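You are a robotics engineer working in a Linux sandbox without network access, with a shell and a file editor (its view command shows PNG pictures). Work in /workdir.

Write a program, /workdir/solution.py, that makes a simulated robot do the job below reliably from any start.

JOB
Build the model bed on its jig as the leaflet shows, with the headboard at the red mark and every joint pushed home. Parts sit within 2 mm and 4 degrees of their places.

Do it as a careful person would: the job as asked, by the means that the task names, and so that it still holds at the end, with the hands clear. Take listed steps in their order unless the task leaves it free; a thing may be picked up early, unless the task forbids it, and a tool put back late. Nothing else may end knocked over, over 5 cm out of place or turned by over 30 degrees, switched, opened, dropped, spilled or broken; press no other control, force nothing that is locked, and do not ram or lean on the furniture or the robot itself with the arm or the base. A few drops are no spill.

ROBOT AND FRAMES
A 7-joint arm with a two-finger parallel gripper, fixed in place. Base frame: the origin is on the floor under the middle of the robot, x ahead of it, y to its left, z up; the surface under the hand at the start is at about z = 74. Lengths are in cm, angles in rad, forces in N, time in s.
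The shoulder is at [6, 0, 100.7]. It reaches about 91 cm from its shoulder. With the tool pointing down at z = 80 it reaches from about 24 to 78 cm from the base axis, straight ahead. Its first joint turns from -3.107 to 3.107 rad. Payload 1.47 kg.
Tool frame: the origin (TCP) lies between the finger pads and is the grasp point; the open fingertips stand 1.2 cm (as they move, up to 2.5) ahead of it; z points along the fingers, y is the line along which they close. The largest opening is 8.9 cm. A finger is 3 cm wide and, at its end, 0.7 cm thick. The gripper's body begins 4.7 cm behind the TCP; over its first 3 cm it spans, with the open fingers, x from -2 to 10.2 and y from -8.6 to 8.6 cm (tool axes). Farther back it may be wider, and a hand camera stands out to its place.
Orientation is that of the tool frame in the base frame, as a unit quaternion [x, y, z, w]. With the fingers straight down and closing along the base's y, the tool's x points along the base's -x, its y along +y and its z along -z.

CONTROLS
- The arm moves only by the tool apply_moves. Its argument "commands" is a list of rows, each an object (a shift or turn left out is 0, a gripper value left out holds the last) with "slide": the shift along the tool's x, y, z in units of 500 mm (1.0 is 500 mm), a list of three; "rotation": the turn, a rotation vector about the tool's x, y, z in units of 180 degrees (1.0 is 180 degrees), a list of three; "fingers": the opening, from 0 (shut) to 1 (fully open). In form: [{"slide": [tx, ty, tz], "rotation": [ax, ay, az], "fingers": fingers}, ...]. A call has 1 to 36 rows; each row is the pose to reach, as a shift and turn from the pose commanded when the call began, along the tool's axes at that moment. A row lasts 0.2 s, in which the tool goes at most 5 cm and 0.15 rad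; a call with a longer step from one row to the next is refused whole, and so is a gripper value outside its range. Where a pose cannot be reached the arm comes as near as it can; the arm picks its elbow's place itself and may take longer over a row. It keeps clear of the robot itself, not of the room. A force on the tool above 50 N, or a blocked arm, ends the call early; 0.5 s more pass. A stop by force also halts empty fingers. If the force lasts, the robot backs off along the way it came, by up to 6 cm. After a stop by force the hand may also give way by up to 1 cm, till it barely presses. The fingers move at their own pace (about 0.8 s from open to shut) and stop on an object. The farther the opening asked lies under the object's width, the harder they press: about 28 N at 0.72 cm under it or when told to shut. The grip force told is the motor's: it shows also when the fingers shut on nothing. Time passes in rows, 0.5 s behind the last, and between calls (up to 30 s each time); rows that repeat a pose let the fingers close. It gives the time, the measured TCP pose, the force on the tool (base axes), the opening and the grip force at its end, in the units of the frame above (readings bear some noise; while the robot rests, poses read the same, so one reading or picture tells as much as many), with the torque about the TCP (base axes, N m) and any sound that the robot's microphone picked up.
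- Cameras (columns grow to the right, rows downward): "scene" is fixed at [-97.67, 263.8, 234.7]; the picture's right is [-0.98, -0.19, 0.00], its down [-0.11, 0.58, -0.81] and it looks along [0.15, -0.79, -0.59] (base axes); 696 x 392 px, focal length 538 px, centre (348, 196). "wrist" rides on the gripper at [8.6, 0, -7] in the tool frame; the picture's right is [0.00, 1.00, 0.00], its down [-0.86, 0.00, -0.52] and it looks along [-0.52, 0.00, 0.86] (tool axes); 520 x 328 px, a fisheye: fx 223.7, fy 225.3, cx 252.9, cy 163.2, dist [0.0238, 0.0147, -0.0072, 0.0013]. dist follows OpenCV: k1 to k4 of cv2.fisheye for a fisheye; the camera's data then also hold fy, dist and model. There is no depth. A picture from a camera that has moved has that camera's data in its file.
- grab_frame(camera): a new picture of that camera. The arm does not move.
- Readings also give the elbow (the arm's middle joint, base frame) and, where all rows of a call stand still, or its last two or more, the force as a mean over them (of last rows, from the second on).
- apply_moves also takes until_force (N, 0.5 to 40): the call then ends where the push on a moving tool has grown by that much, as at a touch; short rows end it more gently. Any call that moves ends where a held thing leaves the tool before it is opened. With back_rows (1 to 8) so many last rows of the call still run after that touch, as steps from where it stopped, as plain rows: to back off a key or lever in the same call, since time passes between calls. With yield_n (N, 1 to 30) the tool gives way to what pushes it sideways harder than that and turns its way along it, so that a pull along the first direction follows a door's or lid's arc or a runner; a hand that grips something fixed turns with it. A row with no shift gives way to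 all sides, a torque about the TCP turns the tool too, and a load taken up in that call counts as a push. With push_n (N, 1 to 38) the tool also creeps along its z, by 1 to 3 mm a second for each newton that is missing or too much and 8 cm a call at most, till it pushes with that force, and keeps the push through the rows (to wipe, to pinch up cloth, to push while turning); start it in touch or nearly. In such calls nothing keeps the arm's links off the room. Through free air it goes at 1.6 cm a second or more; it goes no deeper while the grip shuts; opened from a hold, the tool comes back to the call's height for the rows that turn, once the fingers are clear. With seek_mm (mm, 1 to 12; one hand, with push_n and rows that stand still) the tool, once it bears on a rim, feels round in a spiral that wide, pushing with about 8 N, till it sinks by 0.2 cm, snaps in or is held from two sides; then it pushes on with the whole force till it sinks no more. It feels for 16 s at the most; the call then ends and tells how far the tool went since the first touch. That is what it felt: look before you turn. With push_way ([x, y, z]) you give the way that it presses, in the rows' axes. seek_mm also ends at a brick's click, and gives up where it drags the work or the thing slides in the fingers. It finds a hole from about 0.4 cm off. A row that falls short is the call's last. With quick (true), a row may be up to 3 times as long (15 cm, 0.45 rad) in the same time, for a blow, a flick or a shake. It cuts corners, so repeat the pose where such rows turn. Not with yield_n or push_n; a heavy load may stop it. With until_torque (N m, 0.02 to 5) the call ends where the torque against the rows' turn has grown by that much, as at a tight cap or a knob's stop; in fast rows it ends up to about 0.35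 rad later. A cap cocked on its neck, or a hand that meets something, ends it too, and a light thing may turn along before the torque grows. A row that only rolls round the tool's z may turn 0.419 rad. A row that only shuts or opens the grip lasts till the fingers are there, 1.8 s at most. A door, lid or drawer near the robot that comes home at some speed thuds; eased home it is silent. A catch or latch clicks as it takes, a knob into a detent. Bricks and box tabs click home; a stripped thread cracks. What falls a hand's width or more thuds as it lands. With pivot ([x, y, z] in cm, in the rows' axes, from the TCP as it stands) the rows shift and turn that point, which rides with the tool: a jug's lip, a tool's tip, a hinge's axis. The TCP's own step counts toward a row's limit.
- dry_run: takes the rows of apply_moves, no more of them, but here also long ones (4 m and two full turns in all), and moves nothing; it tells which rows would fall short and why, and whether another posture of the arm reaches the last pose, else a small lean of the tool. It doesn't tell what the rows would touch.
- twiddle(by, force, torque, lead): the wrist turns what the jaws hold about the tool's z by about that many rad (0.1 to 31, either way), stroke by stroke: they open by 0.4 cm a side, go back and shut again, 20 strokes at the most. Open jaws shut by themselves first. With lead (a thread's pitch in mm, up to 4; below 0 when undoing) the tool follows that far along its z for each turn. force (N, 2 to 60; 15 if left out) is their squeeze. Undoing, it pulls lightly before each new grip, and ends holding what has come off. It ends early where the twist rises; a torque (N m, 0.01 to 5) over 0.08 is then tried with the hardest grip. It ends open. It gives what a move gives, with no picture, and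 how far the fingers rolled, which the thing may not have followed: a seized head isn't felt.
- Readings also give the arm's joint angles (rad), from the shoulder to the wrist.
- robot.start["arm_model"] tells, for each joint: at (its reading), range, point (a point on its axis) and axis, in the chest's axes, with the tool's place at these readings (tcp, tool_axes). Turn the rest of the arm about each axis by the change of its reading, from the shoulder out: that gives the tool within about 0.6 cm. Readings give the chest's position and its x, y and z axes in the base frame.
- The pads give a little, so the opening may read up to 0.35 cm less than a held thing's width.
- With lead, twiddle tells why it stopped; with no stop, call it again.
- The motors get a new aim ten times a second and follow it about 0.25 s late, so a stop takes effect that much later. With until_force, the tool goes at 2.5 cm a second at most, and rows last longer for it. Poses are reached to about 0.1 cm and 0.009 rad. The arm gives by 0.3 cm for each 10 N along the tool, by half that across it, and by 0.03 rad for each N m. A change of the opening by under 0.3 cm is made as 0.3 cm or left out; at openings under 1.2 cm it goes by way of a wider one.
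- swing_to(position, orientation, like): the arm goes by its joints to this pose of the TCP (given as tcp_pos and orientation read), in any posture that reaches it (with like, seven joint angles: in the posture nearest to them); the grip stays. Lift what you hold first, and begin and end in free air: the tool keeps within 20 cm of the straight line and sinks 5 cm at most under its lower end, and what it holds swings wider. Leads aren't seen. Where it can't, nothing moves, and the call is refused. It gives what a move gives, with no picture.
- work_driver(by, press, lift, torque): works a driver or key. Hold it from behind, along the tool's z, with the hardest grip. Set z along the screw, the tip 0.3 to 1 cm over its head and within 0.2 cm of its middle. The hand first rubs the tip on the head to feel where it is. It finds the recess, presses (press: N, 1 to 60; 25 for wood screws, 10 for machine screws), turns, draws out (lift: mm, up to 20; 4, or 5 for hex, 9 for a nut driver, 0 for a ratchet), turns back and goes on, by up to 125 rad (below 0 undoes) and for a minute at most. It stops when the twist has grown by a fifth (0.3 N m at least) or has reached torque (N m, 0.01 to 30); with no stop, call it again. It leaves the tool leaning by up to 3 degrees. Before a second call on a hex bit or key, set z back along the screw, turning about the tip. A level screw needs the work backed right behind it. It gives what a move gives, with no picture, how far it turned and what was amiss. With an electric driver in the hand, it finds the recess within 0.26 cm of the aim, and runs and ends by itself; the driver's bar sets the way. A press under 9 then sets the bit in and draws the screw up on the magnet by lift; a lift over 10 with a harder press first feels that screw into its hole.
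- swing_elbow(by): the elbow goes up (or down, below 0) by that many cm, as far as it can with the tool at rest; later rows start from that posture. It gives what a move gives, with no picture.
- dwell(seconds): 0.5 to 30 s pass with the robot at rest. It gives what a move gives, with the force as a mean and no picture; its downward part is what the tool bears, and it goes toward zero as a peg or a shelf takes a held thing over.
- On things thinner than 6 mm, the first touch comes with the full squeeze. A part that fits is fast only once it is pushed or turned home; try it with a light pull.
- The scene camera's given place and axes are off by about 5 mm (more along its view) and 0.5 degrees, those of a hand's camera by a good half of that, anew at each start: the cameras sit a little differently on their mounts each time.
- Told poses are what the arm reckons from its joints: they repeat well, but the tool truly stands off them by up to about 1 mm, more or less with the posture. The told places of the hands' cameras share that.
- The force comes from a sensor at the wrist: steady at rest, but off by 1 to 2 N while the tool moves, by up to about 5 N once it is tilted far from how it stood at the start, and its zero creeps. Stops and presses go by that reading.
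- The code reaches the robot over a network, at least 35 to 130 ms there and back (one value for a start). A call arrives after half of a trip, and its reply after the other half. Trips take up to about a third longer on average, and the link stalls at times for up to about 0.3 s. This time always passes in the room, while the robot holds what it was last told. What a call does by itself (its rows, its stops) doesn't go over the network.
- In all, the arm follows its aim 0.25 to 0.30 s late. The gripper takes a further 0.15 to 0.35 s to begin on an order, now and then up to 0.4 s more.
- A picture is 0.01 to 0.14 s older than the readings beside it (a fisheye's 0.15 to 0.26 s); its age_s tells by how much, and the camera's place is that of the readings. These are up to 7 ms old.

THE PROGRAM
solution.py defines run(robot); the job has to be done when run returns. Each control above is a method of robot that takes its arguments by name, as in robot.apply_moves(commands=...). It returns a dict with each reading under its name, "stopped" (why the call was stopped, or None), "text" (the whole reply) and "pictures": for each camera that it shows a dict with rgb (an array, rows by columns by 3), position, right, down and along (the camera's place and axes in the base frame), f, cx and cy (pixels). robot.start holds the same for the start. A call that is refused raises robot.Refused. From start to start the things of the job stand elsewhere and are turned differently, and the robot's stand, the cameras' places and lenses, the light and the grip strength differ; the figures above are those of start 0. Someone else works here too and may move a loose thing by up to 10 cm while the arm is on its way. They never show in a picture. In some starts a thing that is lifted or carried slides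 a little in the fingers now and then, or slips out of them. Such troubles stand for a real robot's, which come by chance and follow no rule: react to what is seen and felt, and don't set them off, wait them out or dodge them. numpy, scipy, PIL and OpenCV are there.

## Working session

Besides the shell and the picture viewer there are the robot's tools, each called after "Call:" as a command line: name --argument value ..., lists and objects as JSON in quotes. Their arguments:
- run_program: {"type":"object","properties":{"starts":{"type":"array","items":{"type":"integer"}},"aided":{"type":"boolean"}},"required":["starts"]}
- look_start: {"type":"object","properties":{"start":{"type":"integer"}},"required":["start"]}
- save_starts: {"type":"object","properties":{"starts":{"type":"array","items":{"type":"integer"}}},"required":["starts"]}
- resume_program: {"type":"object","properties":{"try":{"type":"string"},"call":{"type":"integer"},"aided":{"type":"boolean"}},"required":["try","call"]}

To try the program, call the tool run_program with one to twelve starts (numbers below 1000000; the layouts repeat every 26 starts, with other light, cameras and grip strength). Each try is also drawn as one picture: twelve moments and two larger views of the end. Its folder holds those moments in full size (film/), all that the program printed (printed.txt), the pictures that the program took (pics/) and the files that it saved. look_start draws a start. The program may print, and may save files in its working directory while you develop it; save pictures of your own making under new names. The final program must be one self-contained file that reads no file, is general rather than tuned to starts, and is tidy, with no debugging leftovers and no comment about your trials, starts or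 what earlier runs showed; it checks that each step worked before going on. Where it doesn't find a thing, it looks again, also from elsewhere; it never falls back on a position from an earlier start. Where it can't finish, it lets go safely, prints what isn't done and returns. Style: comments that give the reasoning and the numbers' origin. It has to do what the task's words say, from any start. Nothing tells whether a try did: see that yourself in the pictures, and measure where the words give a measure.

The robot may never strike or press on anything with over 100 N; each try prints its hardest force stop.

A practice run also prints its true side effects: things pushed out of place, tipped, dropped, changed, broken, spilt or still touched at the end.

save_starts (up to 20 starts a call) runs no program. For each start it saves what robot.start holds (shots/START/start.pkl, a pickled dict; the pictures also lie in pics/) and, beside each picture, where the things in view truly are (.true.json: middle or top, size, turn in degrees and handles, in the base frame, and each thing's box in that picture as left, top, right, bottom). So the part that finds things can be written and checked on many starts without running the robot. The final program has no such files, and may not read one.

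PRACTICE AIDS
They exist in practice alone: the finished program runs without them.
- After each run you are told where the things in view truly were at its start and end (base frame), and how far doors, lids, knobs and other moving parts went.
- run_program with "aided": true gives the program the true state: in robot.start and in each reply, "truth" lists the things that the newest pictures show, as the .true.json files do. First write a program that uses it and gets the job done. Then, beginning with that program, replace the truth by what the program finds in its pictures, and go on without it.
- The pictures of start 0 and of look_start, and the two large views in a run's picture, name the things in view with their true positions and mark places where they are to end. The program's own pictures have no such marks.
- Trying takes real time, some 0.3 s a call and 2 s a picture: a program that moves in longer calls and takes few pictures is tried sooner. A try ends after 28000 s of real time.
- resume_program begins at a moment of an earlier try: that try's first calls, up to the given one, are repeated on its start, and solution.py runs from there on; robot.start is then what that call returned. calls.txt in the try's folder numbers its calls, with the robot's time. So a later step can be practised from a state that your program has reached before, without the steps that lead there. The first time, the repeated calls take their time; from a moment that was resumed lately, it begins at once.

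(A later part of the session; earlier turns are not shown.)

```bash
cd /workdir && cat dev/src/50_plan.py
```

```text
# ----------------------------------------------------------------------------------------------
# Choosing grips and paths
# ----------------------------------------------------------------------------------------------

# part: the part's pose, turned by one of its symmetries; hold: the tool's pose in that frame;
# goal: the lay-by to take the part to, or None for its seat
Grip = collections.namedtuple("Grip", "cost part hold width opening goal")
LOOK_HEIGHT = 7.0       # from this far above its grip, the camera has a part's ends in view
WIDEST = 6.0            # leaves the fingers 1.4 cm a side
ELBOW_ROOM = 7.0        # what a leaning hand needs beside a part
TALL = 12.0             # only a long part on its end stands higher, and it topples at a touch
STOP_COST = 2.2         # a stop at a lay-by is about as bad as seating a part with a lean of 0.4 rad


@functools.lru_cache(None)
def grip_table(kind):
    """The grips tried on a part, as arrays in its frame: cost, tool pose and width. Leaning the
    tool between the faces, or gripping off centre, brings far places within reach; leaning one
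    way to take and the other way to put down turns a part over."""
    shape, rows = SHAPES[kind], []
    for axes in QUARTER_TURNS:
        block = frame(axes, shape.centre)       # x along the pads, y across them, z up
        length, width, height = shape.extent(inverse(block))
        if width > WIDEST:
            continue
        spots = [x for x in np.arange(-9, 10) * 1.5 if x == 0 or abs(x) < length / 2 - 0.9]
        depths = {min(d, height - 0.2) for d in ((3.2, 2.2) if length < 4 else (2.0, 1.5, 1.1, 0.65))}
        # A slide along the pads shows only on an edge that runs across the top of the part.
        edges = carry(inverse(block), shape.points[np.abs(shape.tangents @ axes[:, 0]) < 0.5])
        marks = edges[edges[:, 2] > height / 2 - 0.01, 0]
        pads = np.stack(np.meshgrid(np.arange(-1.35, 1.5, 0.3), (0.05 - width / 2, width / 2 - 0.05),
                                    tip_reach(width) - np.arange(0.15, 3, 0.3)), -1)
        for lean in np.arange(-6, 8) * 0.15:
            tool = tool_pose((0, 0, 0), 0, lean) @ shift(z=-tip_reach(width))
            for along, depth in itertools.product(spots, depths):
                # The pads' lowest corner goes to the depth, and the middle of their hold on the spot.
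                hold = block @ shift(along + 0.9 * np.sin(lean), 0, height / 2 - depth + 1.5 * abs(np.sin(lean))) @ tool
                area = shape.solid(carry(hold, pads)).sum((1, 2)).min() * 0.3 ** 2
                # The picture ends 9.4 cm from an upright tool.
                blind = not ((marks > along - 1) & (marks < along + 9.4 + 8 * lean)).any()
                if area > 0.3:
                    cost = (along / 5) ** 2 + (max(depths) - depth) / 2 + 1.5 * blind + 0.2 / area
                    rows.append((cost, hold, width))
    return [np.array(column) for column in zip(*rows)]


def turns_needed(shape, pose):
    """How many quarter turns between the fingers it takes to bring a part upright."""
    if max((pose @ symmetry)[2, 2] for symmetry in shape.symmetries) > 0.7:
        return 0
    up = np.abs(pose[2, :3]).argmax()
    return 1 if up < 2 and shape.size[1 - up] <= WIDEST else 2


def way_out(thing, tool):
    """The way up from a grip that keeps to the plane of the pads, and how far along it the
    fingertips are 1 cm clear of the part."""
    way = unit((0, 0, 1) - tool[2, 1] * tool[:3, 1])
    tips = carry(tool, [(-1.5, 0, tip_reach(0)), (1.5, 0, tip_reach(0))])
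    return way, (thing.corners() @ way).max() + 1 - (tips @ way).min()


class Planner:
    """Chooses how to take each part, and the ways through the air, from the arm model and the room's map."""

    def __init__(self, arm, room, jig):
        self.arm, self.kinematics, self.room, self.jig = arm, arm.kinematics, room, jig

    def outward(self, pose, by):
        """The pose, shifted level and away from the shoulder."""
        bearing = self.kinematics.bearing(pose[:3, 3])
        return shift(by * np.cos(bearing), by * np.sin(bearing)) @ pose

    def strain(self, tools, rise):
        """The cost of tool poses that are come at from so far above. Upright is best: the push
        then runs along the fingers. So are a wrist near its middle and an arm not quite stretched."""
        raised = tools.copy()
        raised[..., 2, 3] += rise
        spare = np.minimum(self.kinematics.spare(tools), self.kinematics.spare(raised))
        tilt, swivel = np.arccos(-tools[..., 2, 2].clip(-1, 1)), np.abs(self.kinematics.swivel(tools))
        cost = 4 * tilt ** 2 + 0.03 * swivel ** 4 + 0.2 * np.maximum(0, 2.5 - spare) ** 2
        return np.where((spare < 0.3) | (tilt > 1.1) | (swivel > 2.6), np.inf, cost)

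    def clear(self, heights, tool, opening, margin=0.15):
        """Whether the hand has room there. The margin covers the millimetre to which poses are reached."""
        return self.room.headroom(heights, carry(tool, hand_points(round(opening, 1), margin))) > 0.05

    def reachable(self, heights, tool):
        """Whether the arm gets there with its forearm, 5 cm thick each way, clear as well. The
        wrist (joint 6) may straighten only where the distance asks for it."""
        joints = self.kinematics.solve(tool)
        if joints is None or joints[5] < (0.2 if self.kinematics.spare(tool) > 12 else -0.4):
            return False
        elbow, wrist = self.kinematics.forward(joints)[2][[3, 5]]
        forearm = np.linspace(elbow, wrist, 8)[:, None] + lattice((-5, -5, -5), (5, 5, 5), 1)
        return self.room.headroom(heights, forearm.reshape(-1, 3)) > 0

    def grips(self, thing, heights, goals, rise=2, care=1):
        """For each goal that allows one, the easiest grip that takes the thing there. The strain
        at the goal counts care times."""
        def strain(pose, tools, least):
            # The fingertips, under 3 cm below the TCP, come down from 1 cm above the part.
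            top = thing.at(pose).corners()[:, 2].max()
            return self.strain(tools, np.maximum(least, top + 4 - tools[..., 2, 3]))

        costs, holds, widths = grip_table(thing.kind)
        costs = costs + strain(thing.pose, thing.pose @ holds, LOOK_HEIGHT)
        costs, holds, widths = (column[costs < np.inf] for column in (costs, holds, widths))
        tools = thing.pose @ holds
        for failed, symmetry in itertools.product(thing.failed_holds, thing.shape.symmetries):
            costs += np.maximum(0, 3 - np.linalg.norm((holds - symmetry @ failed)[:, :3, 3], axis=1) / 2)

        @functools.lru_cache(None)
        def play(k):
            """The most that the fingers can open beyond the part, or 0 if the hand has no room."""
            most = 0
            for spare in (0.5, 0.9, 1.6):
                hand = carry(tools[k], hand_points(round(widths[k] + spare, 1), 0))
                if not self.clear(heights, tools[k], widths[k] + spare) or thing.distance(hand).min() < 0.2:
                    break
                most = spare
            return most if most and self.reachable(heights, tools[k]) else 0

        for goal in goals:
            ends = np.array([goal @ symmetry @ holds for symmetry in thing.shape.symmetries])
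            totals, best = costs + care * strain(goal, ends, rise), None
            for s, k in np.argwhere(totals < np.inf)[totals[totals < np.inf].argsort()]:
                if best and best.cost <= totals[s, k]:
                    break
                if not (play(k) and self.clear(heights, ends[s, k], widths[k] + 0.6)):
                    continue
                cost = totals[s, k] + 0.15 / play(k) ** 2
                if (not best or cost < best.cost) and self.reachable(heights, ends[s, k]):
                    symmetry = thing.shape.symmetries[s]
                    best = Grip(cost, thing.pose @ inverse(symmetry), symmetry @ holds[k],
                                widths[k], widths[k] + play(k), goal)
            if best:
                yield best

    def lay_bys(self, shape, heights, most_turns):
        """Free places near the jig to put a part down, those farthest from everything first."""
        free = (heights <= self.room.bench) & self.room.used
        space = cv2.distanceTransform(free.astype(np.uint8), cv2.DIST_L2, 3) * self.room.CELL
        spots = np.array([(x, y, 0) for x in range(-28, 9, 2) for y in range(-28, 29, 2)]) + self.jig.centre
        places, front = [], self.room.low[0] + self.room.CELL * self.room.used.any(0).argmax()
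        for attitude, yaw in itertools.product(shape.attitudes, (0, np.pi / 4)):
            if turns_needed(shape, attitude) == most_turns:
                extent = shape.extent(attitude)
                pose = turn(z=yaw) @ attitude
                outline = carry(turn(z=yaw), lattice(-extent / 2 * (1, 1, 0), extent / 2 * (1, 1, 0), 1.5))
                room = self.room.read(space, (spots[:, None] + outline).reshape(-1, 3)).reshape(len(spots), -1).min(1)
                # A part on its end keeps so far from the front that it would not topple off the bench.
                worth = np.where(room > 1.5, room - np.maximum(0, extent[2] / 2 + front - spots[:, 0]), -np.inf)
                while worth.max() > -np.inf:
                    x, y, _ = spots[worth.argmax()]
                    places.append((worth.max(), shift(x, y, self.room.bench + extent[2] / 2) @ pose))
                    worth[np.hypot(*(spots[:, :2] - (x, y)).T) < 10] = -np.inf
        return [pose for _, pose in sorted(places, key=lambda place: -place[0])]

    def first_grip(self, thing, heights, step, most_stops=3):
        """The first grip of the easiest way to the step's seat, with the cost of the whole way.
        A part that is far off, or lies the wrong way up, is put down and taken again on the way."""
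        best = next(self.grips(thing, heights, [self.jig.pose @ step.seat], step.entry + 2, care=2), None)
        best = best and best._replace(goal=None)
        for stops in range(1, most_stops + 1):
            if best and best.cost < STOP_COST * stops:
                break
            ways = []
            # The last of three stops is upright and the one before on end; the first only brings it near.
            places = self.lay_bys(thing.shape, heights, stops - 1)[:96]
            for grip in itertools.islice(self.grips(thing, heights, places), 24 // stops):
                onward = self.first_grip(thing.at(grip.goal), heights, step, stops - 1)
                if onward:
                    ways.append(grip._replace(cost=STOP_COST + grip.cost / 4 + onward.cost))
                if len(ways) == 8 // stops:
                    break
            best = min(ways + [best] * bool(best), key=lambda way: way.cost, default=None)
        return best

    def clearing(self, thing, loose, scene):
        """For a part that is hemmed in: the nearest loose neighbour that can be taken well away
        from it, and the grip for that. None if there is none."""
        edges = carry(thing.pose, thing.shape.points)
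        for other in sorted(loose, key=lambda other: other.distance(edges).min()):
            if other is not thing and other.distance(edges).min() < ELBOW_ROOM:
                heights = self.room.heights([rest for rest in scene if rest is not other])
                places = self.lay_bys(other.shape, heights, turns_needed(other.shape, other.pose))
                places = [place for place in places if other.at(place).distance(edges).min() > ELBOW_ROOM]
                grip = next(self.grips(other, heights, places[:32]), None)
                if grip:
                    return other, grip
        return None

    def drag(self, thing, heights):
        """For a part that is out of reach or too close to something: the tool pose that presses
        on it with a corner of the shut fingers, and the way to slide it. None if there is none."""
        shape, up = thing.shape, np.abs(thing.pose[2, :3]).argmax()
        top = thing.centre + thing.pose[:3, up] * np.sign(thing.pose[2, up]) * shape.size[up] / 2
        length = shape.size.max() * (up != shape.size.argmax())
        presses = [shift(*(top + along * length * thing.lengthwise))
                   @ tool_pose((0, 0, 0), self.kinematics.bearing(top) + yaw, lean) @ shift(1.5, 0, -tip_reach(0))
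                   for lean in (0.45, 0.75, 1.05) for along in (0, -0.2, 0.2, -0.4, 0.4)
                   for yaw in (0, -0.6, 0.6, -1.2, 1.2, -1.8, 1.8)]
        presses = [tool for tool in presses if self.strain(tool, 2) < np.inf and self.clear(heights, tool, 0)
                   and self.reachable(heights, tool)]
        core = carry(thing.pose, lattice(shape.low + 0.15, shape.high - 0.15, 0.5))
        places = np.array([place[:3, 3] for place in self.lay_bys(shape, heights, 0)[:8]] or [self.jig.centre])

        def remoteness(point):
            return np.linalg.norm((places - point)[:, :2], axis=1).min()

        ways, present = [], next(self.grips(thing, heights, [thing.pose]), None)
        heading = np.arctan2(*thing.pose[1::-1, (up + 1) % 3])
        for angle in heading + np.arange(24) * np.pi / 12:
            along = np.array([np.cos(angle), np.sin(angle), 0])
            # With a friction of 0.6 on the bench, a part tips once this ratio passes 0.8.
            tipping = (shape.size[up] * np.abs(along @ thing.pose[:3, :3]) / shape.size).max()
            tools = presses
            for first, last in itertools.pairwise((0, 1.5, 3, 5, 8, 12, 17)):
                shifts = [shift(*(by * along)) for by in np.arange(last, first, -0.5)]
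                there = thing.at(shifts[0] @ thing.pose)
                on_bench = self.room.read(self.room.used, there.centre[None]) or along @ (self.jig.centre - top) > 0
                if not on_bench or any(self.room.headroom(heights, carry(step, core)) < -0.2 for step in shifts):
                    break
                tools = [tool for tool in tools if self.strain(shifts[0] @ tool, 2) < np.inf
                         and all(self.clear(heights, step @ tool, 0) for step in shifts[::3])]
                if not tools:
                    break
                grip = next(self.grips(there, heights, [there.pose]), None)
                # If no one drag frees the part, it is at least brought nearer to an open place.
                nearer = remoteness(there.centre) < remoteness(top) - 1
                if (grip and grip.cost < present.cost - 1) if present else (grip or nearer):
                    cost = grip.cost + last / 4 if grip else 20 + remoteness(there.centre)
                    ways.append((cost + 30 * max(0, tipping - 0.55), tools[0], last * along))
        return min(ways, key=lambda way: way[0])[1:] if ways else None

    def within_reach(self, pose):
        """The pose, drawn in towards the shoulder as far as it has to be."""
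        for _ in range(60):
            if self.kinematics.spare(pose) > 0.3:
                break
            pose = self.outward(pose, -0.5)
        return pose

    def vantage(self, tool, things):
        """The tool pose, drawn in till it can be reached with the open hand well clear of everything."""
        heights = cv2.dilate(self.room.heights(things), np.ones((41, 41)))
        tool = self.within_reach(tool)
        while self.room.headroom(heights, carry(tool, mitten(FULL_OPENING))) < 2:
            tool = self.within_reach(shift(z=1) @ self.outward(tool, -0.7))
        return tool

    def path(self, goal, things, body, least, margin):
        """Poses that take the body (points in the tool frame) up, across and down to the goal. The
        way across keeps the margin from all things and from the least height, but runs no higher
        than it has to: a part that slips then has only a short way to fall."""
        heights = np.maximum(cv2.dilate(self.room.heights(things), np.ones((15 * margin | 1,) * 2)), least)
        start = self.arm.aim
        straight = [start] + self.arm.line(start, goal, 3)
        bow = np.sin(np.linspace(0, np.pi, len(straight)))

        def lifted(pose, level):
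            return self.within_reach(shift(z=level - pose[2, 3]) @ pose)

        ways = []
        for pull in (0, 8, 16):     # a bow towards the robot leads round what stands at the back
            across = [self.outward(pose, -pull * share) for pose, share in zip(straight, bow)]
            levels = np.full(len(across), min(start[2, 3], goal[2, 3]))
            levels[[0, -1]] = start[2, 3], goal[2, 3]
            # The arm cuts corners by about one row, so a pose needs the room of its neighbours too.
            steps = np.abs(np.subtract.outer(*[np.arange(len(across))] * 2))
            for _ in range(40):
                smooth = (levels - 3 * np.maximum(steps - 1, 0)).max(1)
                poses = [lifted(pose, level) for pose, level in zip(across, smooth)]
                short = np.array([margin - self.room.headroom(heights, carry(pose, body)) for pose in poses])
                if short.max() < 0.01:
                    ways.append((smooth.max() + pull / 2, poses))
                    break
                levels = np.where(short > 0, smooth + np.minimum(short, 2), levels)
        if not ways:
            raise Trouble("no free path")
        poses = min(ways, key=lambda way: way[0])[1]
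        return poses[:1] + poses + poses[-1:] + [goal]
```

```bash
cd /workdir && cat dev/src/40_arm.py dev/src/45_room.py dev/src/70_run.py dev/dbg.py dev/x_stress.py
```

```text
# ----------------------------------------------------------------------------------------------
# The arm
# ----------------------------------------------------------------------------------------------

class Trouble(Exception):
    """A step did not go as planned."""


class Kinematics:
    """The arm model of robot.start, for choosing grips and postures that the arm can reach."""

    def __init__(self, start):
        model = start["arm_model"]
        chest = frame(np.array(start["chest axes"], float).T, start["chest position"])
        self.rest, self.range = np.array(model["at"]), np.array(model["range"])
        self.axes = unit(np.array(model["axis"]) @ chest[:3, :3].T)
        self.points = carry(chest, model["point"])
        axes = Rotation.from_matrix(np.array(model["tool_axes"]).T).as_matrix()
        self.tool = chest @ frame(axes, model["tcp"])
        self.shoulder = self.points[1]
        self.length = np.linalg.norm(np.diff(self.points[1::2], axis=0), axis=1).sum()
        self.wrist = carry(inverse(self.tool), self.points[5])

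    def forward(self, joints):
        turns = Rotation.from_rotvec(self.axes * (joints - self.rest)[:, None]).as_matrix()
        pose, axes, points = np.eye(4), [], []
        for rot, axis, point in zip(turns, self.axes, self.points):
            axes.append(pose[:3, :3] @ axis)
            points.append(carry(pose, point))
            pose = pose @ frame(rot, point - rot @ point)
        return pose @ self.tool, np.array(axes), np.array(points)

    def bearing(self, position):
        return np.arctan2(position[..., 1] - self.shoulder[1], position[..., 0] - self.shoulder[0])

    def spare(self, pose):
        """How much farther the arm could stretch. The wrist joint lies on a circle round the tool's z."""
        x, y, z = np.einsum("...ij,...i->j...", pose[..., :3, :3], self.shoulder - pose[..., :3, 3])
        return self.length - np.hypot(np.hypot(x, y) - np.hypot(*self.wrist[:2]), z - self.wrist[2])

    def swivel(self, pose):
        """The tool's yaw, counted from the direction away from the shoulder. Joint 7 is at
        about minus this, so it must never pass through half a turn."""
        return wrap(np.arctan2(pose[..., 0, 1], -pose[..., 1, 1]) - self.bearing(pose[..., :3, 3]))

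    def solve(self, pose, joints=None):
        """Joint angles for a tool pose, in the plain elbow-up posture unless others are given
        to start from; None if there are none."""
        if joints is None:
            joints = [self.bearing(pose[:3, 3]), 0.5, 0, 1.6, 0, 1.0, -self.swivel(pose)]
        joints = np.array(joints, float)
        for _ in range(40):
            now, axes, points = self.forward(joints)
            # 30 cm of shift weigh as much as 1 rad of turn.
            error = np.r_[(pose[:3, 3] - now[:3, 3]) / 30, twist(pose @ inverse(now))[3:]]
            if np.abs(error).max() < 5e-4:
                return joints
            jacobian = np.vstack([np.cross(axes, now[:3, 3] - points).T / 30, axes.T])
            step = jacobian.T @ np.linalg.solve(jacobian @ jacobian.T + 1e-3 * np.eye(6), error)
            step *= min(1, 0.4 / np.abs(step).max())
            joints = np.clip(joints + step, self.range[:, 0] + 0.05, self.range[:, 1] - 0.05)
        return None


class Arm:
    """Moves the tool along straight lines and keeps the newest readings."""

    def __init__(self, robot):
        self.robot = robot
        self.kinematics = Kinematics(robot.start)
        self.read(robot.start)
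        self.aim = self.pose.copy()

    def read(self, reply):
        self.reply = reply
        self.pose = frame(Rotation.from_quat(reply["orientation"]).as_matrix(), reply["tcp_pos"])
        self.force = np.array(reply["contact_force"], float)  #D
        self.opening = reply["grip_width"]
        self.joints = np.array(reply["joint angles"], float)

    def call(self, control, **arguments):
        try:
            self.read(getattr(self.robot, control)(**arguments))
        except self.robot.Refused as refusal:
            raise Trouble(f"the robot refused a move: {refusal}") from refusal

    def follow(self, poses, opening=None, **options):
        """One row for each pose. Returns None, or why the arm stopped on the way."""
        poses = list(poses)
        while poses:
            rows, sent, origin = [], [self.aim], inverse(self.aim)
            while poses and len(rows) < 36:
                step = twist(origin @ poses[0])
                if rows and (np.linalg.norm(step[3:]) > 2.8 or np.linalg.norm(step[:3]) > 140):
                    break
                rows.append({"slide": (step[:3] / 50).tolist(), "rotation": (step[3:] / np.pi).tolist()})
                if opening is not None:
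                    rows[-1]["fingers"] = float(np.clip(opening / FULL_OPENING, 0, 1))
                sent.append(poses.pop(0))
            self.call("apply_moves", commands=rows, **options)
            why = self.reply["stopped"] or ("out of reach" if "out of reach" in self.reply["text"] else None)
            if why:
                self.aim = self.halted(sent)
                return why
            self.aim = sent[-1]
        return None

    def halted(self, sent):
        """After a stop, the pose commanded lies on the rows' line, as far along as the tool got."""
        points = np.array([pose[:3, 3] for pose in sent])
        way = unit(points[-1] - points[0])
        aim = shift(*(way * (way @ (self.pose[:3, 3] - points[0])))) @ sent[0]
        error = twist(inverse(aim) @ self.pose)
        return aim if np.abs(error[:3]).max() < 0.3 and np.abs(error[3:]).max() < 0.02 else self.pose.copy()

    def settle(self):
        """In free air the tool scatters evenly round the pose commanded, which tells where that is."""
        self.aim = self.aim @ untwist(0.5 * twist(inverse(self.aim) @ self.pose))

    def line(self, start, goal, step=4.0):
        """Poses from start to goal, within the limits of a row (5 cm, 0.15 rad). The yaw goes
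        the way round that joint 7 allows."""
        kin = self.kinematics
        yaws = [kin.swivel(p) + kin.bearing(p[:3, 3]) for p in (start, goal)]
        tilts = [turn(z=-yaw) @ frame(p[:3, :3]) for yaw, p in zip(yaws, (start, goal))]
        tilt = twist(inverse(tilts[0]) @ tilts[1])[3:]
        way = goal[:3, 3] - start[:3, 3]
        angle = abs(yaws[1] - yaws[0]) + np.linalg.norm(tilt)
        count = int(np.ceil(max(np.linalg.norm(way) / step, angle / 0.14, 1e-6)))
        return [shift(*(start[:3, 3] + k * way)) @ turn(z=yaws[0] + k * (yaws[1] - yaws[0]))
                @ tilts[0] @ turn(*(k * tilt)) for k in np.arange(1, count + 1) / count]

    def move(self, *goals, step=4.0, rest=0, **options):
        """Go through the goals and stay there for so many rows; returns like follow."""
        poses = [self.aim]
        for goal in goals:
            poses += self.line(poses[-1], goal, step)
        return self.follow(poses[1:] + poses[-1:] * rest, **options)

    def wiggle(self):
        """Under a light push straight down, go once round a circle of 1.2 mm: that eases a part
        down a lead-in, and strains one that is already home by 5 N at most."""
        circle = [shift(0.12 * np.cos(a), 0.12 * np.sin(a)) @ self.aim for a in np.arange(13) * np.pi / 6]
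        self.follow([self.aim] * 3 + circle + [self.aim] * 2, push_n=8, push_way=(-self.aim[2, :3]).tolist())
        self.aim = self.pose.copy()

    def feel_round(self):
        """Under a light push straight down, spiral out by up to 4 mm till what is held sinks."""
        self.call("apply_moves", commands=[{}] * 3, push_n=8, seek_mm=4, push_way=(-self.aim[2, :3]).tolist())
        self.aim = self.pose.copy()

    def twisting(self, poses):
        """How far from its plain posture the arm would come out of these rows. It takes the least
        joint motion for each row, as solve does; near a straight wrist that can twist it up."""
        joints, plain = self.joints, self.kinematics.solve(poses[-1])
        for pose in poses:
            joints = self.kinematics.solve(pose, joints)
            if joints is None:
                return np.inf
        return 0 if plain is None else np.abs(joints - plain).max()

    def swing(self, goal):
        """Go by the joints, into the plain posture."""
        joints = self.kinematics.solve(goal)
        if joints is None:
            raise Trouble("a pose is out of reach")
        self.call("swing_to", position=goal[:3, 3].tolist(), like=joints.tolist(),
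                  orientation=Rotation.from_matrix(goal[:3, :3]).as_quat().tolist())
        self.aim = self.pose.copy()


# ----------------------------------------------------------------------------------------------
# Keeping clear of the room
# ----------------------------------------------------------------------------------------------

@functools.lru_cache(None)
def hand_points(opening, margin):
    """The outside of the hand in the tool frame, thickened by the margin, as points too close for
    a post's prong to pass between. The body is as given, 0.3 cm larger: links (which close in
    with the fingers), housing, camera and flange."""
    # A finger counts as a wedge, from its 0.7 cm end to its hinge 6 cm up and 3.2 cm out.
    x, share, up = lattice((-1.5 - margin, 0, 0), (1.5 + margin, 1, 6.8), 0.4).T
    y = opening / 2 - margin + share * (0.7 + 0.42 * up + 2 * margin)
    fingers = [np.c_[x, side * y, tip_reach(opening) - up] for side in (-1, 1)]
    links = max(5.8, 4.5 + opening / 2)
    boxes = [((-2.3, -links, -7.7), (2.3, links, -4.4)), ((-4.1, -5.8, -15), (4.1, 5.8, -7.7)),
             ((2.3, -4, -13), (10.7, 4, -4.4)), ((-4.5, -4.5, -20), (4.5, 4.5, -15))]
    body = [lattice(np.subtract(low, margin), np.add(high, margin), 0.7) for low, high in boxes]
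    # The wrist joint, 4.5 cm thick each way, lies 7.6 cm to any side of the tool's z.
    wrist = [(12 * np.cos(a), 12 * np.sin(a), z) for a in np.arange(0, 6.28, 0.1) for z in (-20, -25, -30)]
    return np.vstack(fingers + body + [wrist])


@functools.lru_cache(None)
def mitten(opening):
    """The hand with the gap between its fingers filled: on the way, nothing may get into that."""
    return np.unique(np.vstack([hand_points(round(share * opening, 1), 0) for share in (0, 0.35, 0.7, 1)]), axis=0)


class Room:
    """The height of everything on the bench, as a map."""

    CELL = 0.1

    def __init__(self, plan, jig, parts):
        """Starts from what a plan at bench height shows besides the jig and the parts."""
        self.low, self.bench = plan.low, np.float32(plan.height)
        for thing in [jig] + parts:
            plan.erase(thing)
        redness, yellowness, lightness = np.moveaxis(cv2.blur(plan.tint, (3, 3)), -1, 0)
        x = plan.low[0] + plan.CELL * np.arange(plan.seen.shape[1])
        heights = np.zeros(plan.seen.shape, np.float32)
        # Wares such as trays count as 4 cm high (the tray is 3.5). What is dark in front of the parts is the floor.
        wares = (plan.red > 0.15) | ((lightness < -1) & (x > jig.centre[0] - 15))
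        for patch in self._patches(wares & (cv2.erode(plan.unexplained, np.ones((7, 7))) > 0), 15, 1):
            heights[patch] = 4
        # Leaflets stand at the back, leaning away at 60 degrees; paper is 0.12 bluer than the bench.
        paper = (redness + yellowness < -0.085) & (lightness > -0.15) & (x > jig.centre[0] + 8)
        for patch in self._patches(paper, 3, 25):
            front = np.where(patch.any(1), x[patch.argmax(1)], x[-1]).astype(np.float32)
            rise = 1 + 1.9 * (x - cv2.erode(front[:, None], np.ones((21, 1))))
            heights = np.maximum(heights, rise.clip(max=35) * np.maximum.accumulate(patch, axis=1))
        scale = plan.CELL / self.CELL
        heights = cv2.dilate(heights.astype(np.float32), np.ones((3, 3)))
        self.clutter = self.bench + cv2.resize(heights, None, fx=scale, fy=scale, interpolation=cv2.INTER_NEAREST)
        # The jig stands square on the bench, so a rectangle round the kit as laid out is surely bench.
        kit = carry(inverse(jig.pose), np.vstack([part.corners() for part in parts]))
        outline = carry(jig.pose, corners(kit.min(0) - 1.5, kit.max(0) + 1.5))
        self.used = self._fill(np.zeros(self.clutter.shape, np.uint8), outline, 1) > 0

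    def _fill(self, chart, points, value):
        cells = np.round((points[:, :2] - self.low) / self.CELL).astype(np.int32)
        return cv2.fillConvexPoly(chart, cv2.convexHull(cells), value)

    @staticmethod
    def _patches(mask, speck, gap):
        """The mask as convex patches of 10 square cm or more, specks dropped and gaps bridged (cells)."""
        mask = cv2.morphologyEx(mask.astype(np.uint8), cv2.MORPH_OPEN, np.ones((speck, speck)))
        count, labels = cv2.connectedComponents(cv2.dilate(mask, np.ones((gap, gap))))
        for label in range(1, count):
            cells = np.argwhere((labels == label) & (mask > 0))[:, ::-1].astype(np.int32)
            if len(cells) * Plan.CELL ** 2 > 10:
                yield cv2.fillConvexPoly(np.zeros_like(mask), cv2.convexHull(cells), 1) > 0

    def heights(self, things):
        heights = self.clutter.copy()
        blocks = [carry(thing.pose, corners(*cell)) for thing in things for cell in thing.shape.cells]
        for block in sorted(blocks, key=lambda block: block[:, 2].max()):
            self._fill(heights, block, block[:, 2].max())
        return np.maximum(heights, self.clutter)

    def read(self, chart, points):
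        index = np.round((points[:, :2] - self.low) / self.CELL).astype(int)
        index = np.clip(index, 0, np.array(chart.shape[::-1]) - 1)
        return chart[index[:, 1], index[:, 0]]

    def headroom(self, heights, points):
        """How far the lowest of the points is above whatever is under it."""
        return (points[:, 2] - self.read(heights, points)).min()


def run(robot):
    robot = Counted(robot)  #D
    builder = Builder(robot)
    try:
        builder.survey()
        builder.build()
    except Trouble as trouble:
        print(f"Stopped: {trouble}")
    finally:
        builder.withdraw()
    undone = [step.name for step in STEPS if step not in builder.built]
    print("Not done: " + ", ".join(undone) if undone else "The bed is built.")
import pickle
np.set_printoptions(precision=3,suppress=True,linewidth=200)
LOG=open('log.txt','w'); NS=[0]; NC=[0]
import builtins
def log(*a): builtins.print(*a,file=LOG,flush=True)
def dump(name,views): pickle.dump([(v.image.astype(np.uint8),v.tool) for v in views],open(name+'.pkl','wb'))
def snap(v,things):
    NS[0]+=1
    pickle.dump((v.image.astype(np.uint8),v.tool,v.camera.mount,v.opening,[(t.kind,t.pose) for t in things]),open(f'v{NS[0]:03d}.pkl','wb'))
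    log(f'   [v{NS[0]} call {NC[0]}]')
def checkpoint(b,tag):
    T=lambda t:None if t is None else (t.kind,t.pose)
    pickle.dump(dict(jig=T(b.jig),loose=[T(t) for t in b.loose],built={k.name:T(t) for k,t in b.built.items()},held=T(b.held),hold=b.hold,width=b.width,lost_at=b.lost_at,aim=b.arm.aim,reply={k:v for k,v in b.arm.reply.items() if k not in('pictures','truth')},
      cam=b.camera.__dict__,surveyed=b.surveyed,kin=b.arm.kinematics.__dict__),open(f'c{NC[0]:04d}.pkl','wb'))
    if not hasattr(b,'roomsaved'):
        b.roomsaved=1; np.savez_compressed('room.npz',**b.room.__dict__)
    log(f'   <checkpoint {tag} call {NC[0]}>')
class Counted:
    def __init__(s,r): s.r=r; s.start=r.start; s.Refused=r.Refused
    def __getattr__(s,n):
        def f(**k):
            NC[0]+=1
            return getattr(s.r,n)(**k)
        return f
def evs(views,t,scene):
    f,e=evidence(views,t,scene); return f'ev {f[0]:.0f}/{e[0]:.0f} {f[1]:.0f}/{e[1]:.0f}'
import time as _time
T0=_time.time(); _look=Builder.look
def look(s):
    if _time.time()-T0>60*55: raise Watchdog()
    return _look(s)
Builder.look=look
class Watchdog(Exception): pass
_run=run
def run(robot):
    try: _run(robot)
    except Watchdog: builtins.print('Stopped: dev watchdog')

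# dev only: lets go of the part early in some carries, to exercise the recovery
import zlib
_travel=Builder.travel; FORCED=collections.Counter(); PLAN={}
def travel(s,goal,opening=None):
    if 'rng' not in PLAN: PLAN['rng']=np.random.default_rng(SEED+zlib.crc32(s.robot.start['pictures']['wrist']['rgb'].tobytes()))
    rng=PLAN['rng']; n=len(s.built)
    if s.held and n>=FIRST and FORCED[n]<2 and rng.random()<CHANCE.get(s.held.kind,CHANCE[None])*0.3**FORCED[n]:
        FORCED[n]+=1; PLAN['drop']=(int(rng.integers(2,8)),(s.width+1.5)/FULL_OPENING)
    _travel(s,goal,opening)
Builder.travel=travel
def _getattr(s,n):
    def f(**k):
        NC[0]+=1
        if n=='apply_moves' and 'drop' in PLAN:
            row,w=PLAN.pop('drop'); rows=[dict(r) for r in k['commands'][:row+3]]; rows+=rows[-1:]*(row+3-len(rows))
            rows=[dict(r,fingers=w) if i>=row else r for i,r in enumerate(rows)]
            r=s.r.apply_moves(commands=rows); r['stopped']='forced drop'; log('  FORCED row',row,'of',len(k['commands'])); return r
        r=getattr(s.r,n)(**k)
        if n=='grab_frame' and r.get('truth'): pickle.dump(r['truth'],open(f't{NS[0]+1:03d}.pkl','wb'))
        return r
    return f
Counted.__getattr__=_getattr
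import builtins
def print(*a):
    log('PRINT',*a)
    if str(a[0]).startswith(('Stopped','Not done','The bed')): builtins.print(*a)
SEED=2; FIRST=0; CHANCE={None:0.4,'leg':0.25,'slat':0.2,'post':0.2}
```

```bash
cd /workdir && ls runs | tail -30; grep -n -i "drop\|FOUND\|pick side\|TROUBLE\|lower\|see side\|TRAVEL\|SWING" runs/031_start97/log.txt | head -70; cat dev/sn.py; cat dev/ck.py; tail -30 runs/031_start97/calls.txt
```

```text
029_start11
029_start12
029_start14
029_start16
029_start19
029_start4
030_start52
030_start54
030_start55
030_start56
030_start58
030_start59
030_start60
030_start61
030_start63
030_start64
030_start68
030_start71
031_start58
031_start79
031_start80
031_start83
031_start85
031_start88
031_start91
031_start92
031_start93
031_start95
031_start96
031_start97
16:  lower stopped in row 5:  [-0.024  0.023  0.543  0.001 -0.003 -0.001] [-0.1  0.   0.1]
18:  lower stopped in row 3:  [-0.043  0.033 -0.047  0.001 -0.001 -0.003] [-0.2 -0.3  0.6]
34:  lower stopped in row 8:  [ 0.024 -0.033  0.011 -0.001  0.    -0.001] [-0.2 -0.4  0.6]
50:  lower stopped in row 5:  [-0.008  0.075  0.574  0.     0.     0.006] [-0.2 -0.3  0.4]
52:  lower stopped in row 3:  [-0.068  0.095 -0.106 -0.002  0.     0.006] [0.2 0.  0.4]
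68:  lower stopped in row 5:  [-0.013  0.023  0.657  0.007 -0.002 -0.004] [-0.2 -0.3  0.4]
70:  lower stopped in row 3:  [ 0.036  0.093  0.598  0.011 -0.002  0.   ] [-2.4 -1.2  2. ]
72:  lower stopped in row 3:  [ 0.035  0.144 -0.055 -0.003  0.     0.006] [ 0.2 -0.5  0.6]
77:  see side rail True ev 167/188 40/45
79: pick side rail cost 0.4 tilt 0.00 roll 0.00 moved [-0.01   0.048 -0.   ] None w 1.2 22.8 [-0.013 -0.04   0.021]
88:  lower stopped in row 15: [ 0.035 -0.079 -0.008 -0.002 -0.004  0.001] [-0.2 -0.4  0.3]
93:  see side rail True ev 195/227 38/42
95: pick side rail cost 0.4 tilt 0.00 roll -0.00 moved [-0.015 -0.015 -0.001] None w 1.2 22.9 [-0.027 -0.042  0.03 ]
99:  DROP side rail stopped in row 6: the held thing left the tool; the commanded pose is now the measured one 0.0 [43.03 10.03 85.47] 209.4
100: TROUBLE a part slipped out of the fingers
108:  FOUND flat side rail 73.7 False [40.845  5.989 74.315] [-0. -1.  0.] ev 856/1155 174/232 True
121:  SWING [50.15 11.68 88.96] [41.202 -5.747 83.635] [ 0.754 -0.11  -0.494  2.494 -0.215  0.456  0.312]
122:  see side rail True ev 158/192 34/41
124: pick side rail cost 8.5 tilt 0.90 roll 0.00 moved [-0.056  0.023 -0.   ] None w 2.6 23.7 [-0.056 -0.073  0.036]
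131:  lower stopped in row 5:  [ 0.082  0.008 -0.016  0.003  0.001  0.001] [ 0.4 -0.1  1.9]
132:  see side rail True ev 37/123 14/32
134: TROUBLE a part is not where it was
145:  FOUND flat side rail 74.7 False [ 57.481 -15.772  75.306] [ 0.  1. -0.] ev 564/754 147/210 True
204:  FOUND flat post 73.7 False [35.015 48.967 74.711] [1. 0. 0.] ev 630/815 160/210 True
211:  see side rail True ev 182/205 45/51
213: pick side rail cost 9.7 tilt 0.00 roll 0.00 moved [-0.149  0.006 -0.   ] None w 2.6 23.1 [ 0.072 -0.027  0.072]
220:  lower stopped in row 4:  [ 0.02   0.059 -0.111  0.003 -0.005  0.005] [ 0.8 -0.1  0.4]
221:  SWING [35.95  6.18 83.51] [35.989  3.745 83.75 ] [ 0.616 -0.361 -0.447  2.796 -0.246  0.682  1.957]
222:  see side rail True ev 163/191 38/49
224: pick side rail cost 7.4 tilt 0.75 roll 0.00 moved [ 0.044 -0.056  0.002] None w 2.6 23.1 [-0.038 -0.032  0.101]
231:  lower stopped in row 5:  [ 0.038 -0.068  0.003 -0.007 -0.001  0.007] [1.2 0.  1.8]
232:  see side rail True ev 14/123 6/32
234: TROUBLE a part is not where it was
314:  FOUND flat post 73.7 False [35.031 48.964 74.712] [ 1. -0.  0.] ev 580/797 166/211 True
333: TROUBLE no side rail was found
339:  SWING [58.56 17.77 87.85] [46.767 20.137 88.949] [ 1.155  0.257 -0.785  2.307  0.3    0.175 -0.009]
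380:  SWING [41.81 18.66 92.88] [ 28.39  -33.133  92.949] [ 0.494 -0.36   0.016  2.613 -0.138  0.604  0.393]
410: TROUBLE no side rail was found
457:  SWING [42.   30.09 92.93] [ 28.131 -21.711  92.949] [ 0.922 -0.127 -0.188  2.384 -0.244  0.618  0.586]
464:  SWING [27.96 18.2  92.97] [56.781 42.636 91.872] [ 0.176 -1.042  0.611  2.904  0.553  0.944  0.012]
488: TROUBLE no side rail was found
exec(open('/workdir/dev/common.py').read())
def load_snap(d,n):
    im,tool,mount,op,T=pickle.load(open(f'{d}/v{n:03d}.pkl','rb'))
    c=pickle.load(open(sorted(glob.glob(d+'/c0*.pkl'))[0],'rb'))
    cam=Camera.__new__(Camera); cam.__dict__.update(c['cam']); cam.mount=mount
    return View(cam,im,tool,op),[Thing(*t) for t in T]
if __name__=='__main__':
    d=sorted(glob.glob('/workdir/runs/'+sys.argv[1]+'*'))[0]; I=[]
    sc=float(os.environ.get('SC',1.5))
    for n in sys.argv[2:]:
        v,T=load_snap(d,abs(int(n))); im=draw(v,T if int(n)>0 else [],sc=sc); cv2.putText(im,n,(5,25),0,.8,(0,255,255),2); I.append(im)
    sheet(I,min(len(I),int(1600/520/sc)))
exec(open('/workdir/dev/common.py').read())
class FakeArm(Arm):
    def __init__(s,c):
        s.kinematics=Kinematics.__new__(Kinematics); s.kinematics.__dict__.update(c['kin']); s.read(c['reply']); s.aim=c['aim']
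def load_ck(run,n):
    d=glob.glob('/workdir/runs/'+run)[0]
    c=pickle.load(open(f'{d}/c{n:04d}.pkl','rb'))
    b=Builder.__new__(Builder); T=lambda t:None if t is None else Thing(*t)
    b.jig=T(c['jig']); b.loose=[T(t) for t in c['loose']]; b.built={STEPS[i]:T(t) for i,t in enumerate(c['built'].values())} if any(',' in k for k in c['built']) else {next(q for q in STEPS if q.name==k):T(t) for k,t in c['built'].items()}; b.held=T(c['held']); b.hold=c['hold']
    b.width=c.get('width'); b.lost_at=c.get('lost_at')
    b.arm=FakeArm(c); b.camera=Camera.__new__(Camera); b.camera.__dict__.update(c['cam']); b.surveyed=c['surveyed']
    b.room=Room.__new__(Room); b.room.__dict__.update(dict(np.load(d+'/room.npz'))); b.planner=Planner(b.arm,b.room,b.jig)
    ys,xs=np.nonzero(b.room.used)
    if int(run[:3])<28: b.room.used[max(0,ys.min()-15):ys.max()+15,xs.min()-15:xs.max()+15]=True
    return b
def changes(run,lim=0.5):
    d=glob.glob('/workdir/runs/'+run)[0]; prev=None
    for f in sorted(glob.glob(d+'/c0*.pkl')):
        c=pickle.load(open(f,'rb')); L=[Thing(*t) for t in c['loose']]
        if prev is not None:
            for t in L:
                same=[p for p in prev if p.kind==t.kind]
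                if not same: print(f[-8:],'new',t.kind,t.centre); continue
                p=min(same,key=lambda p:np.linalg.norm(p.centre-t.centre))
                if np.linalg.norm(p.centre-t.centre)>lim:
                    gone=[q.centre for q in same if min(np.linalg.norm(q.centre-u.centre) for u in L if u.kind==t.kind)>lim]
                    print(f[-8:],t.kind,gone,'->',t.centre,twist(t.pose)[3:])
        prev=L
339 891.9 s grab_frame
340 893.8 s apply_moves
341 893.9 s grab_frame
342 926.3 s apply_moves
343 929.3 s swing_to
344 932.5 s apply_moves
345 932.6 s grab_frame
346 936.0 s apply_moves
347 936.1 s grab_frame
348 939.4 s apply_moves
349 939.4 s grab_frame
350 942.5 s apply_moves
351 942.5 s grab_frame
352 946.4 s apply_moves
353 946.4 s grab_frame
354 949.7 s apply_moves
355 949.7 s grab_frame
356 953.0 s apply_moves
357 955.1 s swing_to
358 958.3 s apply_moves
359 958.4 s grab_frame
360 961.0 s apply_moves
361 961.1 s grab_frame
362 964.0 s apply_moves
363 964.0 s grab_frame
364 967.9 s apply_moves
365 967.9 s grab_frame
366 971.2 s apply_moves
367 971.3 s grab_frame
368 1002.5 s apply_moves
```

```bash
cd /workdir && sed -n 108,135p runs/031_start97/log.txt; sed -n 208,236p runs/031_start97/log.txt; ls runs/031_start97 | head -30; cat dev/common.py
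```

```text
  FOUND flat side rail 73.7 False [40.845  5.989 74.315] [-0. -1.  0.] ev 856/1155 174/232 True
  measure side rail 4 [-0.096 -0.03  -0.045] 0.084 ev 169/262 63/89
   [v28 call 131]
   [v29 call 133]
   [v30 call 135]
   [v31 call 137]
   [v32 call 139]
  measure side rail 5 [ 0.015 -0.004 -0.001] 0.010 ev 1139/1456 239/306
  measure leg 5 [-0.01   0.016  0.033] 0.002 ev 419/574 205/260
  measure leg 5 [ 0.023  0.004 -0.023] 0.004 ev 381/568 197/263
 find again [43.061 10.017 83.666] []
left side rail 252.8
   <checkpoint step call 139>
  SWING [50.15 11.68 88.96] [41.202 -5.747 83.635] [ 0.754 -0.11  -0.494  2.494 -0.215  0.456  0.312]
  see side rail True ev 158/192 34/41
   [v33 call 143]
 pick side rail cost 8.5 tilt 0.90 roll 0.00 moved [-0.056  0.023 -0.   ] None w 2.6 23.7 [-0.056 -0.073  0.036]
  free [-0.005  0.015 -0.011] gain 3.3 True
   [v34 call 147]
  hand [-0.031 -0.048  0.003  0.001 -0.003  0.   ] work [-0.066  0.126 -0.024] ev 109/133 13/21
  free [ 0.102 -0.037 -0.01 ] gain 0.1 True
   [v35 call 149]
  hand [ 0.022  0.023  0.005  0.    -0.     0.   ] work [-0.149 -0.081 -0.02 ] ev 125/134 17/21
  lower stopped in row 5:  [ 0.082  0.008 -0.016  0.003  0.001  0.001] [ 0.4 -0.1  1.9]
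  see side rail True ev 37/123 14/32
   [v36 call 155]
 TROUBLE a part is not where it was
left side rail 291.0
 find again [ 43.909 -15.593  87.81 ] []
left side rail 425.6
   <checkpoint step call 199>
  see side rail True ev 182/205 45/51
   [v59 call 201]
 pick side rail cost 9.7 tilt 0.00 roll 0.00 moved [-0.149  0.006 -0.   ] None w 2.6 23.1 [ 0.072 -0.027  0.072]
  free [-0.002 -0.045 -0.005] gain 3.0 True
   [v60 call 205]
  hand [-0.053  0.067 -0.013 -0.002 -0.     0.003] work [-0.115 -0.018 -0.02 ] ev 94/107 15/27
  free [ 0.02  -0.036 -0.004] gain -2.1 True
   [v61 call 207]
  hand [-0.009 -0.005 -0.019 -0.002 -0.003  0.   ] work [-0.108  0.038  0.022] ev 88/106 20/27
  lower stopped in row 4:  [ 0.02   0.059 -0.111  0.003 -0.005  0.005] [ 0.8 -0.1  0.4]
  SWING [35.95  6.18 83.51] [35.989  3.745 83.75 ] [ 0.616 -0.361 -0.447  2.796 -0.246  0.682  1.957]
  see side rail True ev 163/191 38/49
   [v62 call 215]
 pick side rail cost 7.4 tilt 0.75 roll 0.00 moved [ 0.044 -0.056  0.002] None w 2.6 23.1 [-0.038 -0.032  0.101]
  free [-0.044  0.055  0.005] gain -0.4 True
   [v63 call 219]
  hand [ 0.02  -0.002  0.001  0.004  0.002 -0.001] work [-0.112 -0.022  0.023] ev 107/130 34/46
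  free [ 0.05  -0.082 -0.005] gain -0.3 True
   [v64 call 221]
  hand [ 0.007  0.003  0.    -0.001  0.001  0.   ] work [-0.216 -0.069 -0.066] ev 123/130 37/46
  lower stopped in row 5:  [ 0.038 -0.068  0.003 -0.007 -0.001  0.007] [1.2 0.  1.8]
  see side rail True ev 14/123 6/32
   [v65 call 227]
 TROUBLE a part is not where it was
left side rail 495.4
   <checkpoint step call 227>
c0037.pkl
c0046.pkl
c0052.pkl
c0061.pkl
c0065.pkl
c0074.pkl
c0080.pkl
c0090.pkl
c0098.pkl
c0107.pkl
c0111.pkl
c0119.pkl
c0139.pkl
c0155.pkl
c0199.pkl
c0227.pkl
c0271.pkl
c0319.pkl
c0367.pkl
calls.txt
film
film.png
log.txt
pics
printed.txt
room.npz
solution.py
survey.pkl
v001.pkl
v002.pkl
import glob,pickle,json,time,sys,os
for f in sorted(glob.glob('/workdir/dev/src/*.py')): exec(compile(open(f).read(),f,'exec'))
log=print; snap=checkpoint=dump=lambda *a:None
def evs(views,t,scene):
    f,e=evidence(views,t,scene); return f'ev {f[0]:.0f}/{e[0]:.0f} {f[1]:.0f}/{e[1]:.0f}'
np.set_printoptions(precision=3,suppress=True,linewidth=170)
def toolof(r): return frame(Rotation.from_quat(r['orientation']).as_matrix(),r['tcp_pos'])
def load_survey(s,run='*'):
    D=pickle.load(open(sorted(glob.glob(f'/workdir/runs/{run}_start{s}/survey.pkl'))[-1],'rb'))
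    if isinstance(D[0][0],dict):
        cam=Camera(D[0][0],toolof(D[0][1]))
        return cam,[View(cam,p['rgb'],toolof(r),r['grip_width']) for p,r in D]
    d=sorted(glob.glob(f'/workdir/runs/{run}_start{s}/survey.pkl'))[-1][:-11]
    c=pickle.load(open(sorted(glob.glob(d+'/c0*.pkl'))[0],'rb'))
    cam=Camera.__new__(Camera); cam.__dict__.update(c['cam'])
    return cam,[View(cam,im,tool,8.88) for im,tool in D]
def draw(v,things,scene=None,sc=2,mask=False,col=(255,0,0)):
    im=v.image[...,::-1].clip(0,255).astype(np.uint8).copy()
    if mask: im[~v.free]=im[~v.free]//2+np.array([0,90,0],np.uint8)
    im=cv2.resize(im,None,fx=sc,fy=sc,interpolation=cv2.INTER_CUBIC)
    for t in things:
        P,_=sightings(v,t,scene or things)
        for u in (v.pixels(P)+.5)*sc-.5: cv2.circle(im,tuple(np.round(u*16).astype(int)),10,col,-1,cv2.LINE_AA,4)
    return im
def sheet(T,n,f='/workdir/dev/a.png'):
    T=list(T)
    while len(T)%n: T.append(T[0]*0)
    cv2.imwrite(f,np.vstack([np.hstack(T[i:i+n]) for i in range(0,len(T),n)]))
NM={'model leg':'leg','long side rail':'side rail','foot rail':'foot rail','notched head rail':'head rail','centre beam':'beam','model slat':'slat','forked post':'post','cherry plank':'cherry plank','dark plank':'dark plank'}
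def truth(s):
    T={}
    for c in ('scene','wrist'):
        for q in json.load(open(f'/workdir/shots/{s}/pics/000_{c}.true.json'))['things']: T[tuple(q['centre'])]=q
    return list(T.values())
def errs(s,F):
    E=[]
    for q in truth(s):
        c=[f for f in F if f.kind==NM.get(q['name'])]
        if not c: continue
        f=min(c,key=lambda f:np.linalg.norm(f.centre-q['centre']))
        E.append(f.centre-q['centre'])
    return np.mean(E,0),np.std(E,0)
```

```bash
cd /workdir && SC=1 python3 dev/sn.py 031_start97 35 36 -36 64 65 -65; sed -n 140,160p runs/031_start97/calls.txt; sed -n 218,230p runs/031_start97/calls.txt
```

```text
140 261.3 s apply_moves
141 264.8 s swing_to
142 269.0 s apply_moves
143 269.1 s grab_frame
144 270.2 s apply_moves
145 272.0 s apply_moves
146 273.5 s apply_moves
147 273.5 s grab_frame
148 280.5 s apply_moves
149 280.6 s grab_frame
150 282.3 s apply_moves
151 283.8 s apply_moves
152 285.0 s apply_moves
153 286.6 s apply_moves
154 291.0 s apply_moves
155 291.1 s grab_frame
156 297.2 s apply_moves
157 297.2 s grab_frame
158 300.7 s apply_moves
159 300.8 s grab_frame
160 303.8 s apply_moves
218 477.5 s apply_moves
219 477.5 s grab_frame
220 484.2 s apply_moves
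221 484.3 s grab_frame
222 486.0 s apply_moves
223 487.5 s apply_moves
224 488.7 s apply_moves
225 491.1 s apply_moves
226 495.4 s apply_moves
227 495.4 s grab_frame
228 502.3 s apply_moves
229 502.4 s grab_frame
230 505.9 s apply_moves
```

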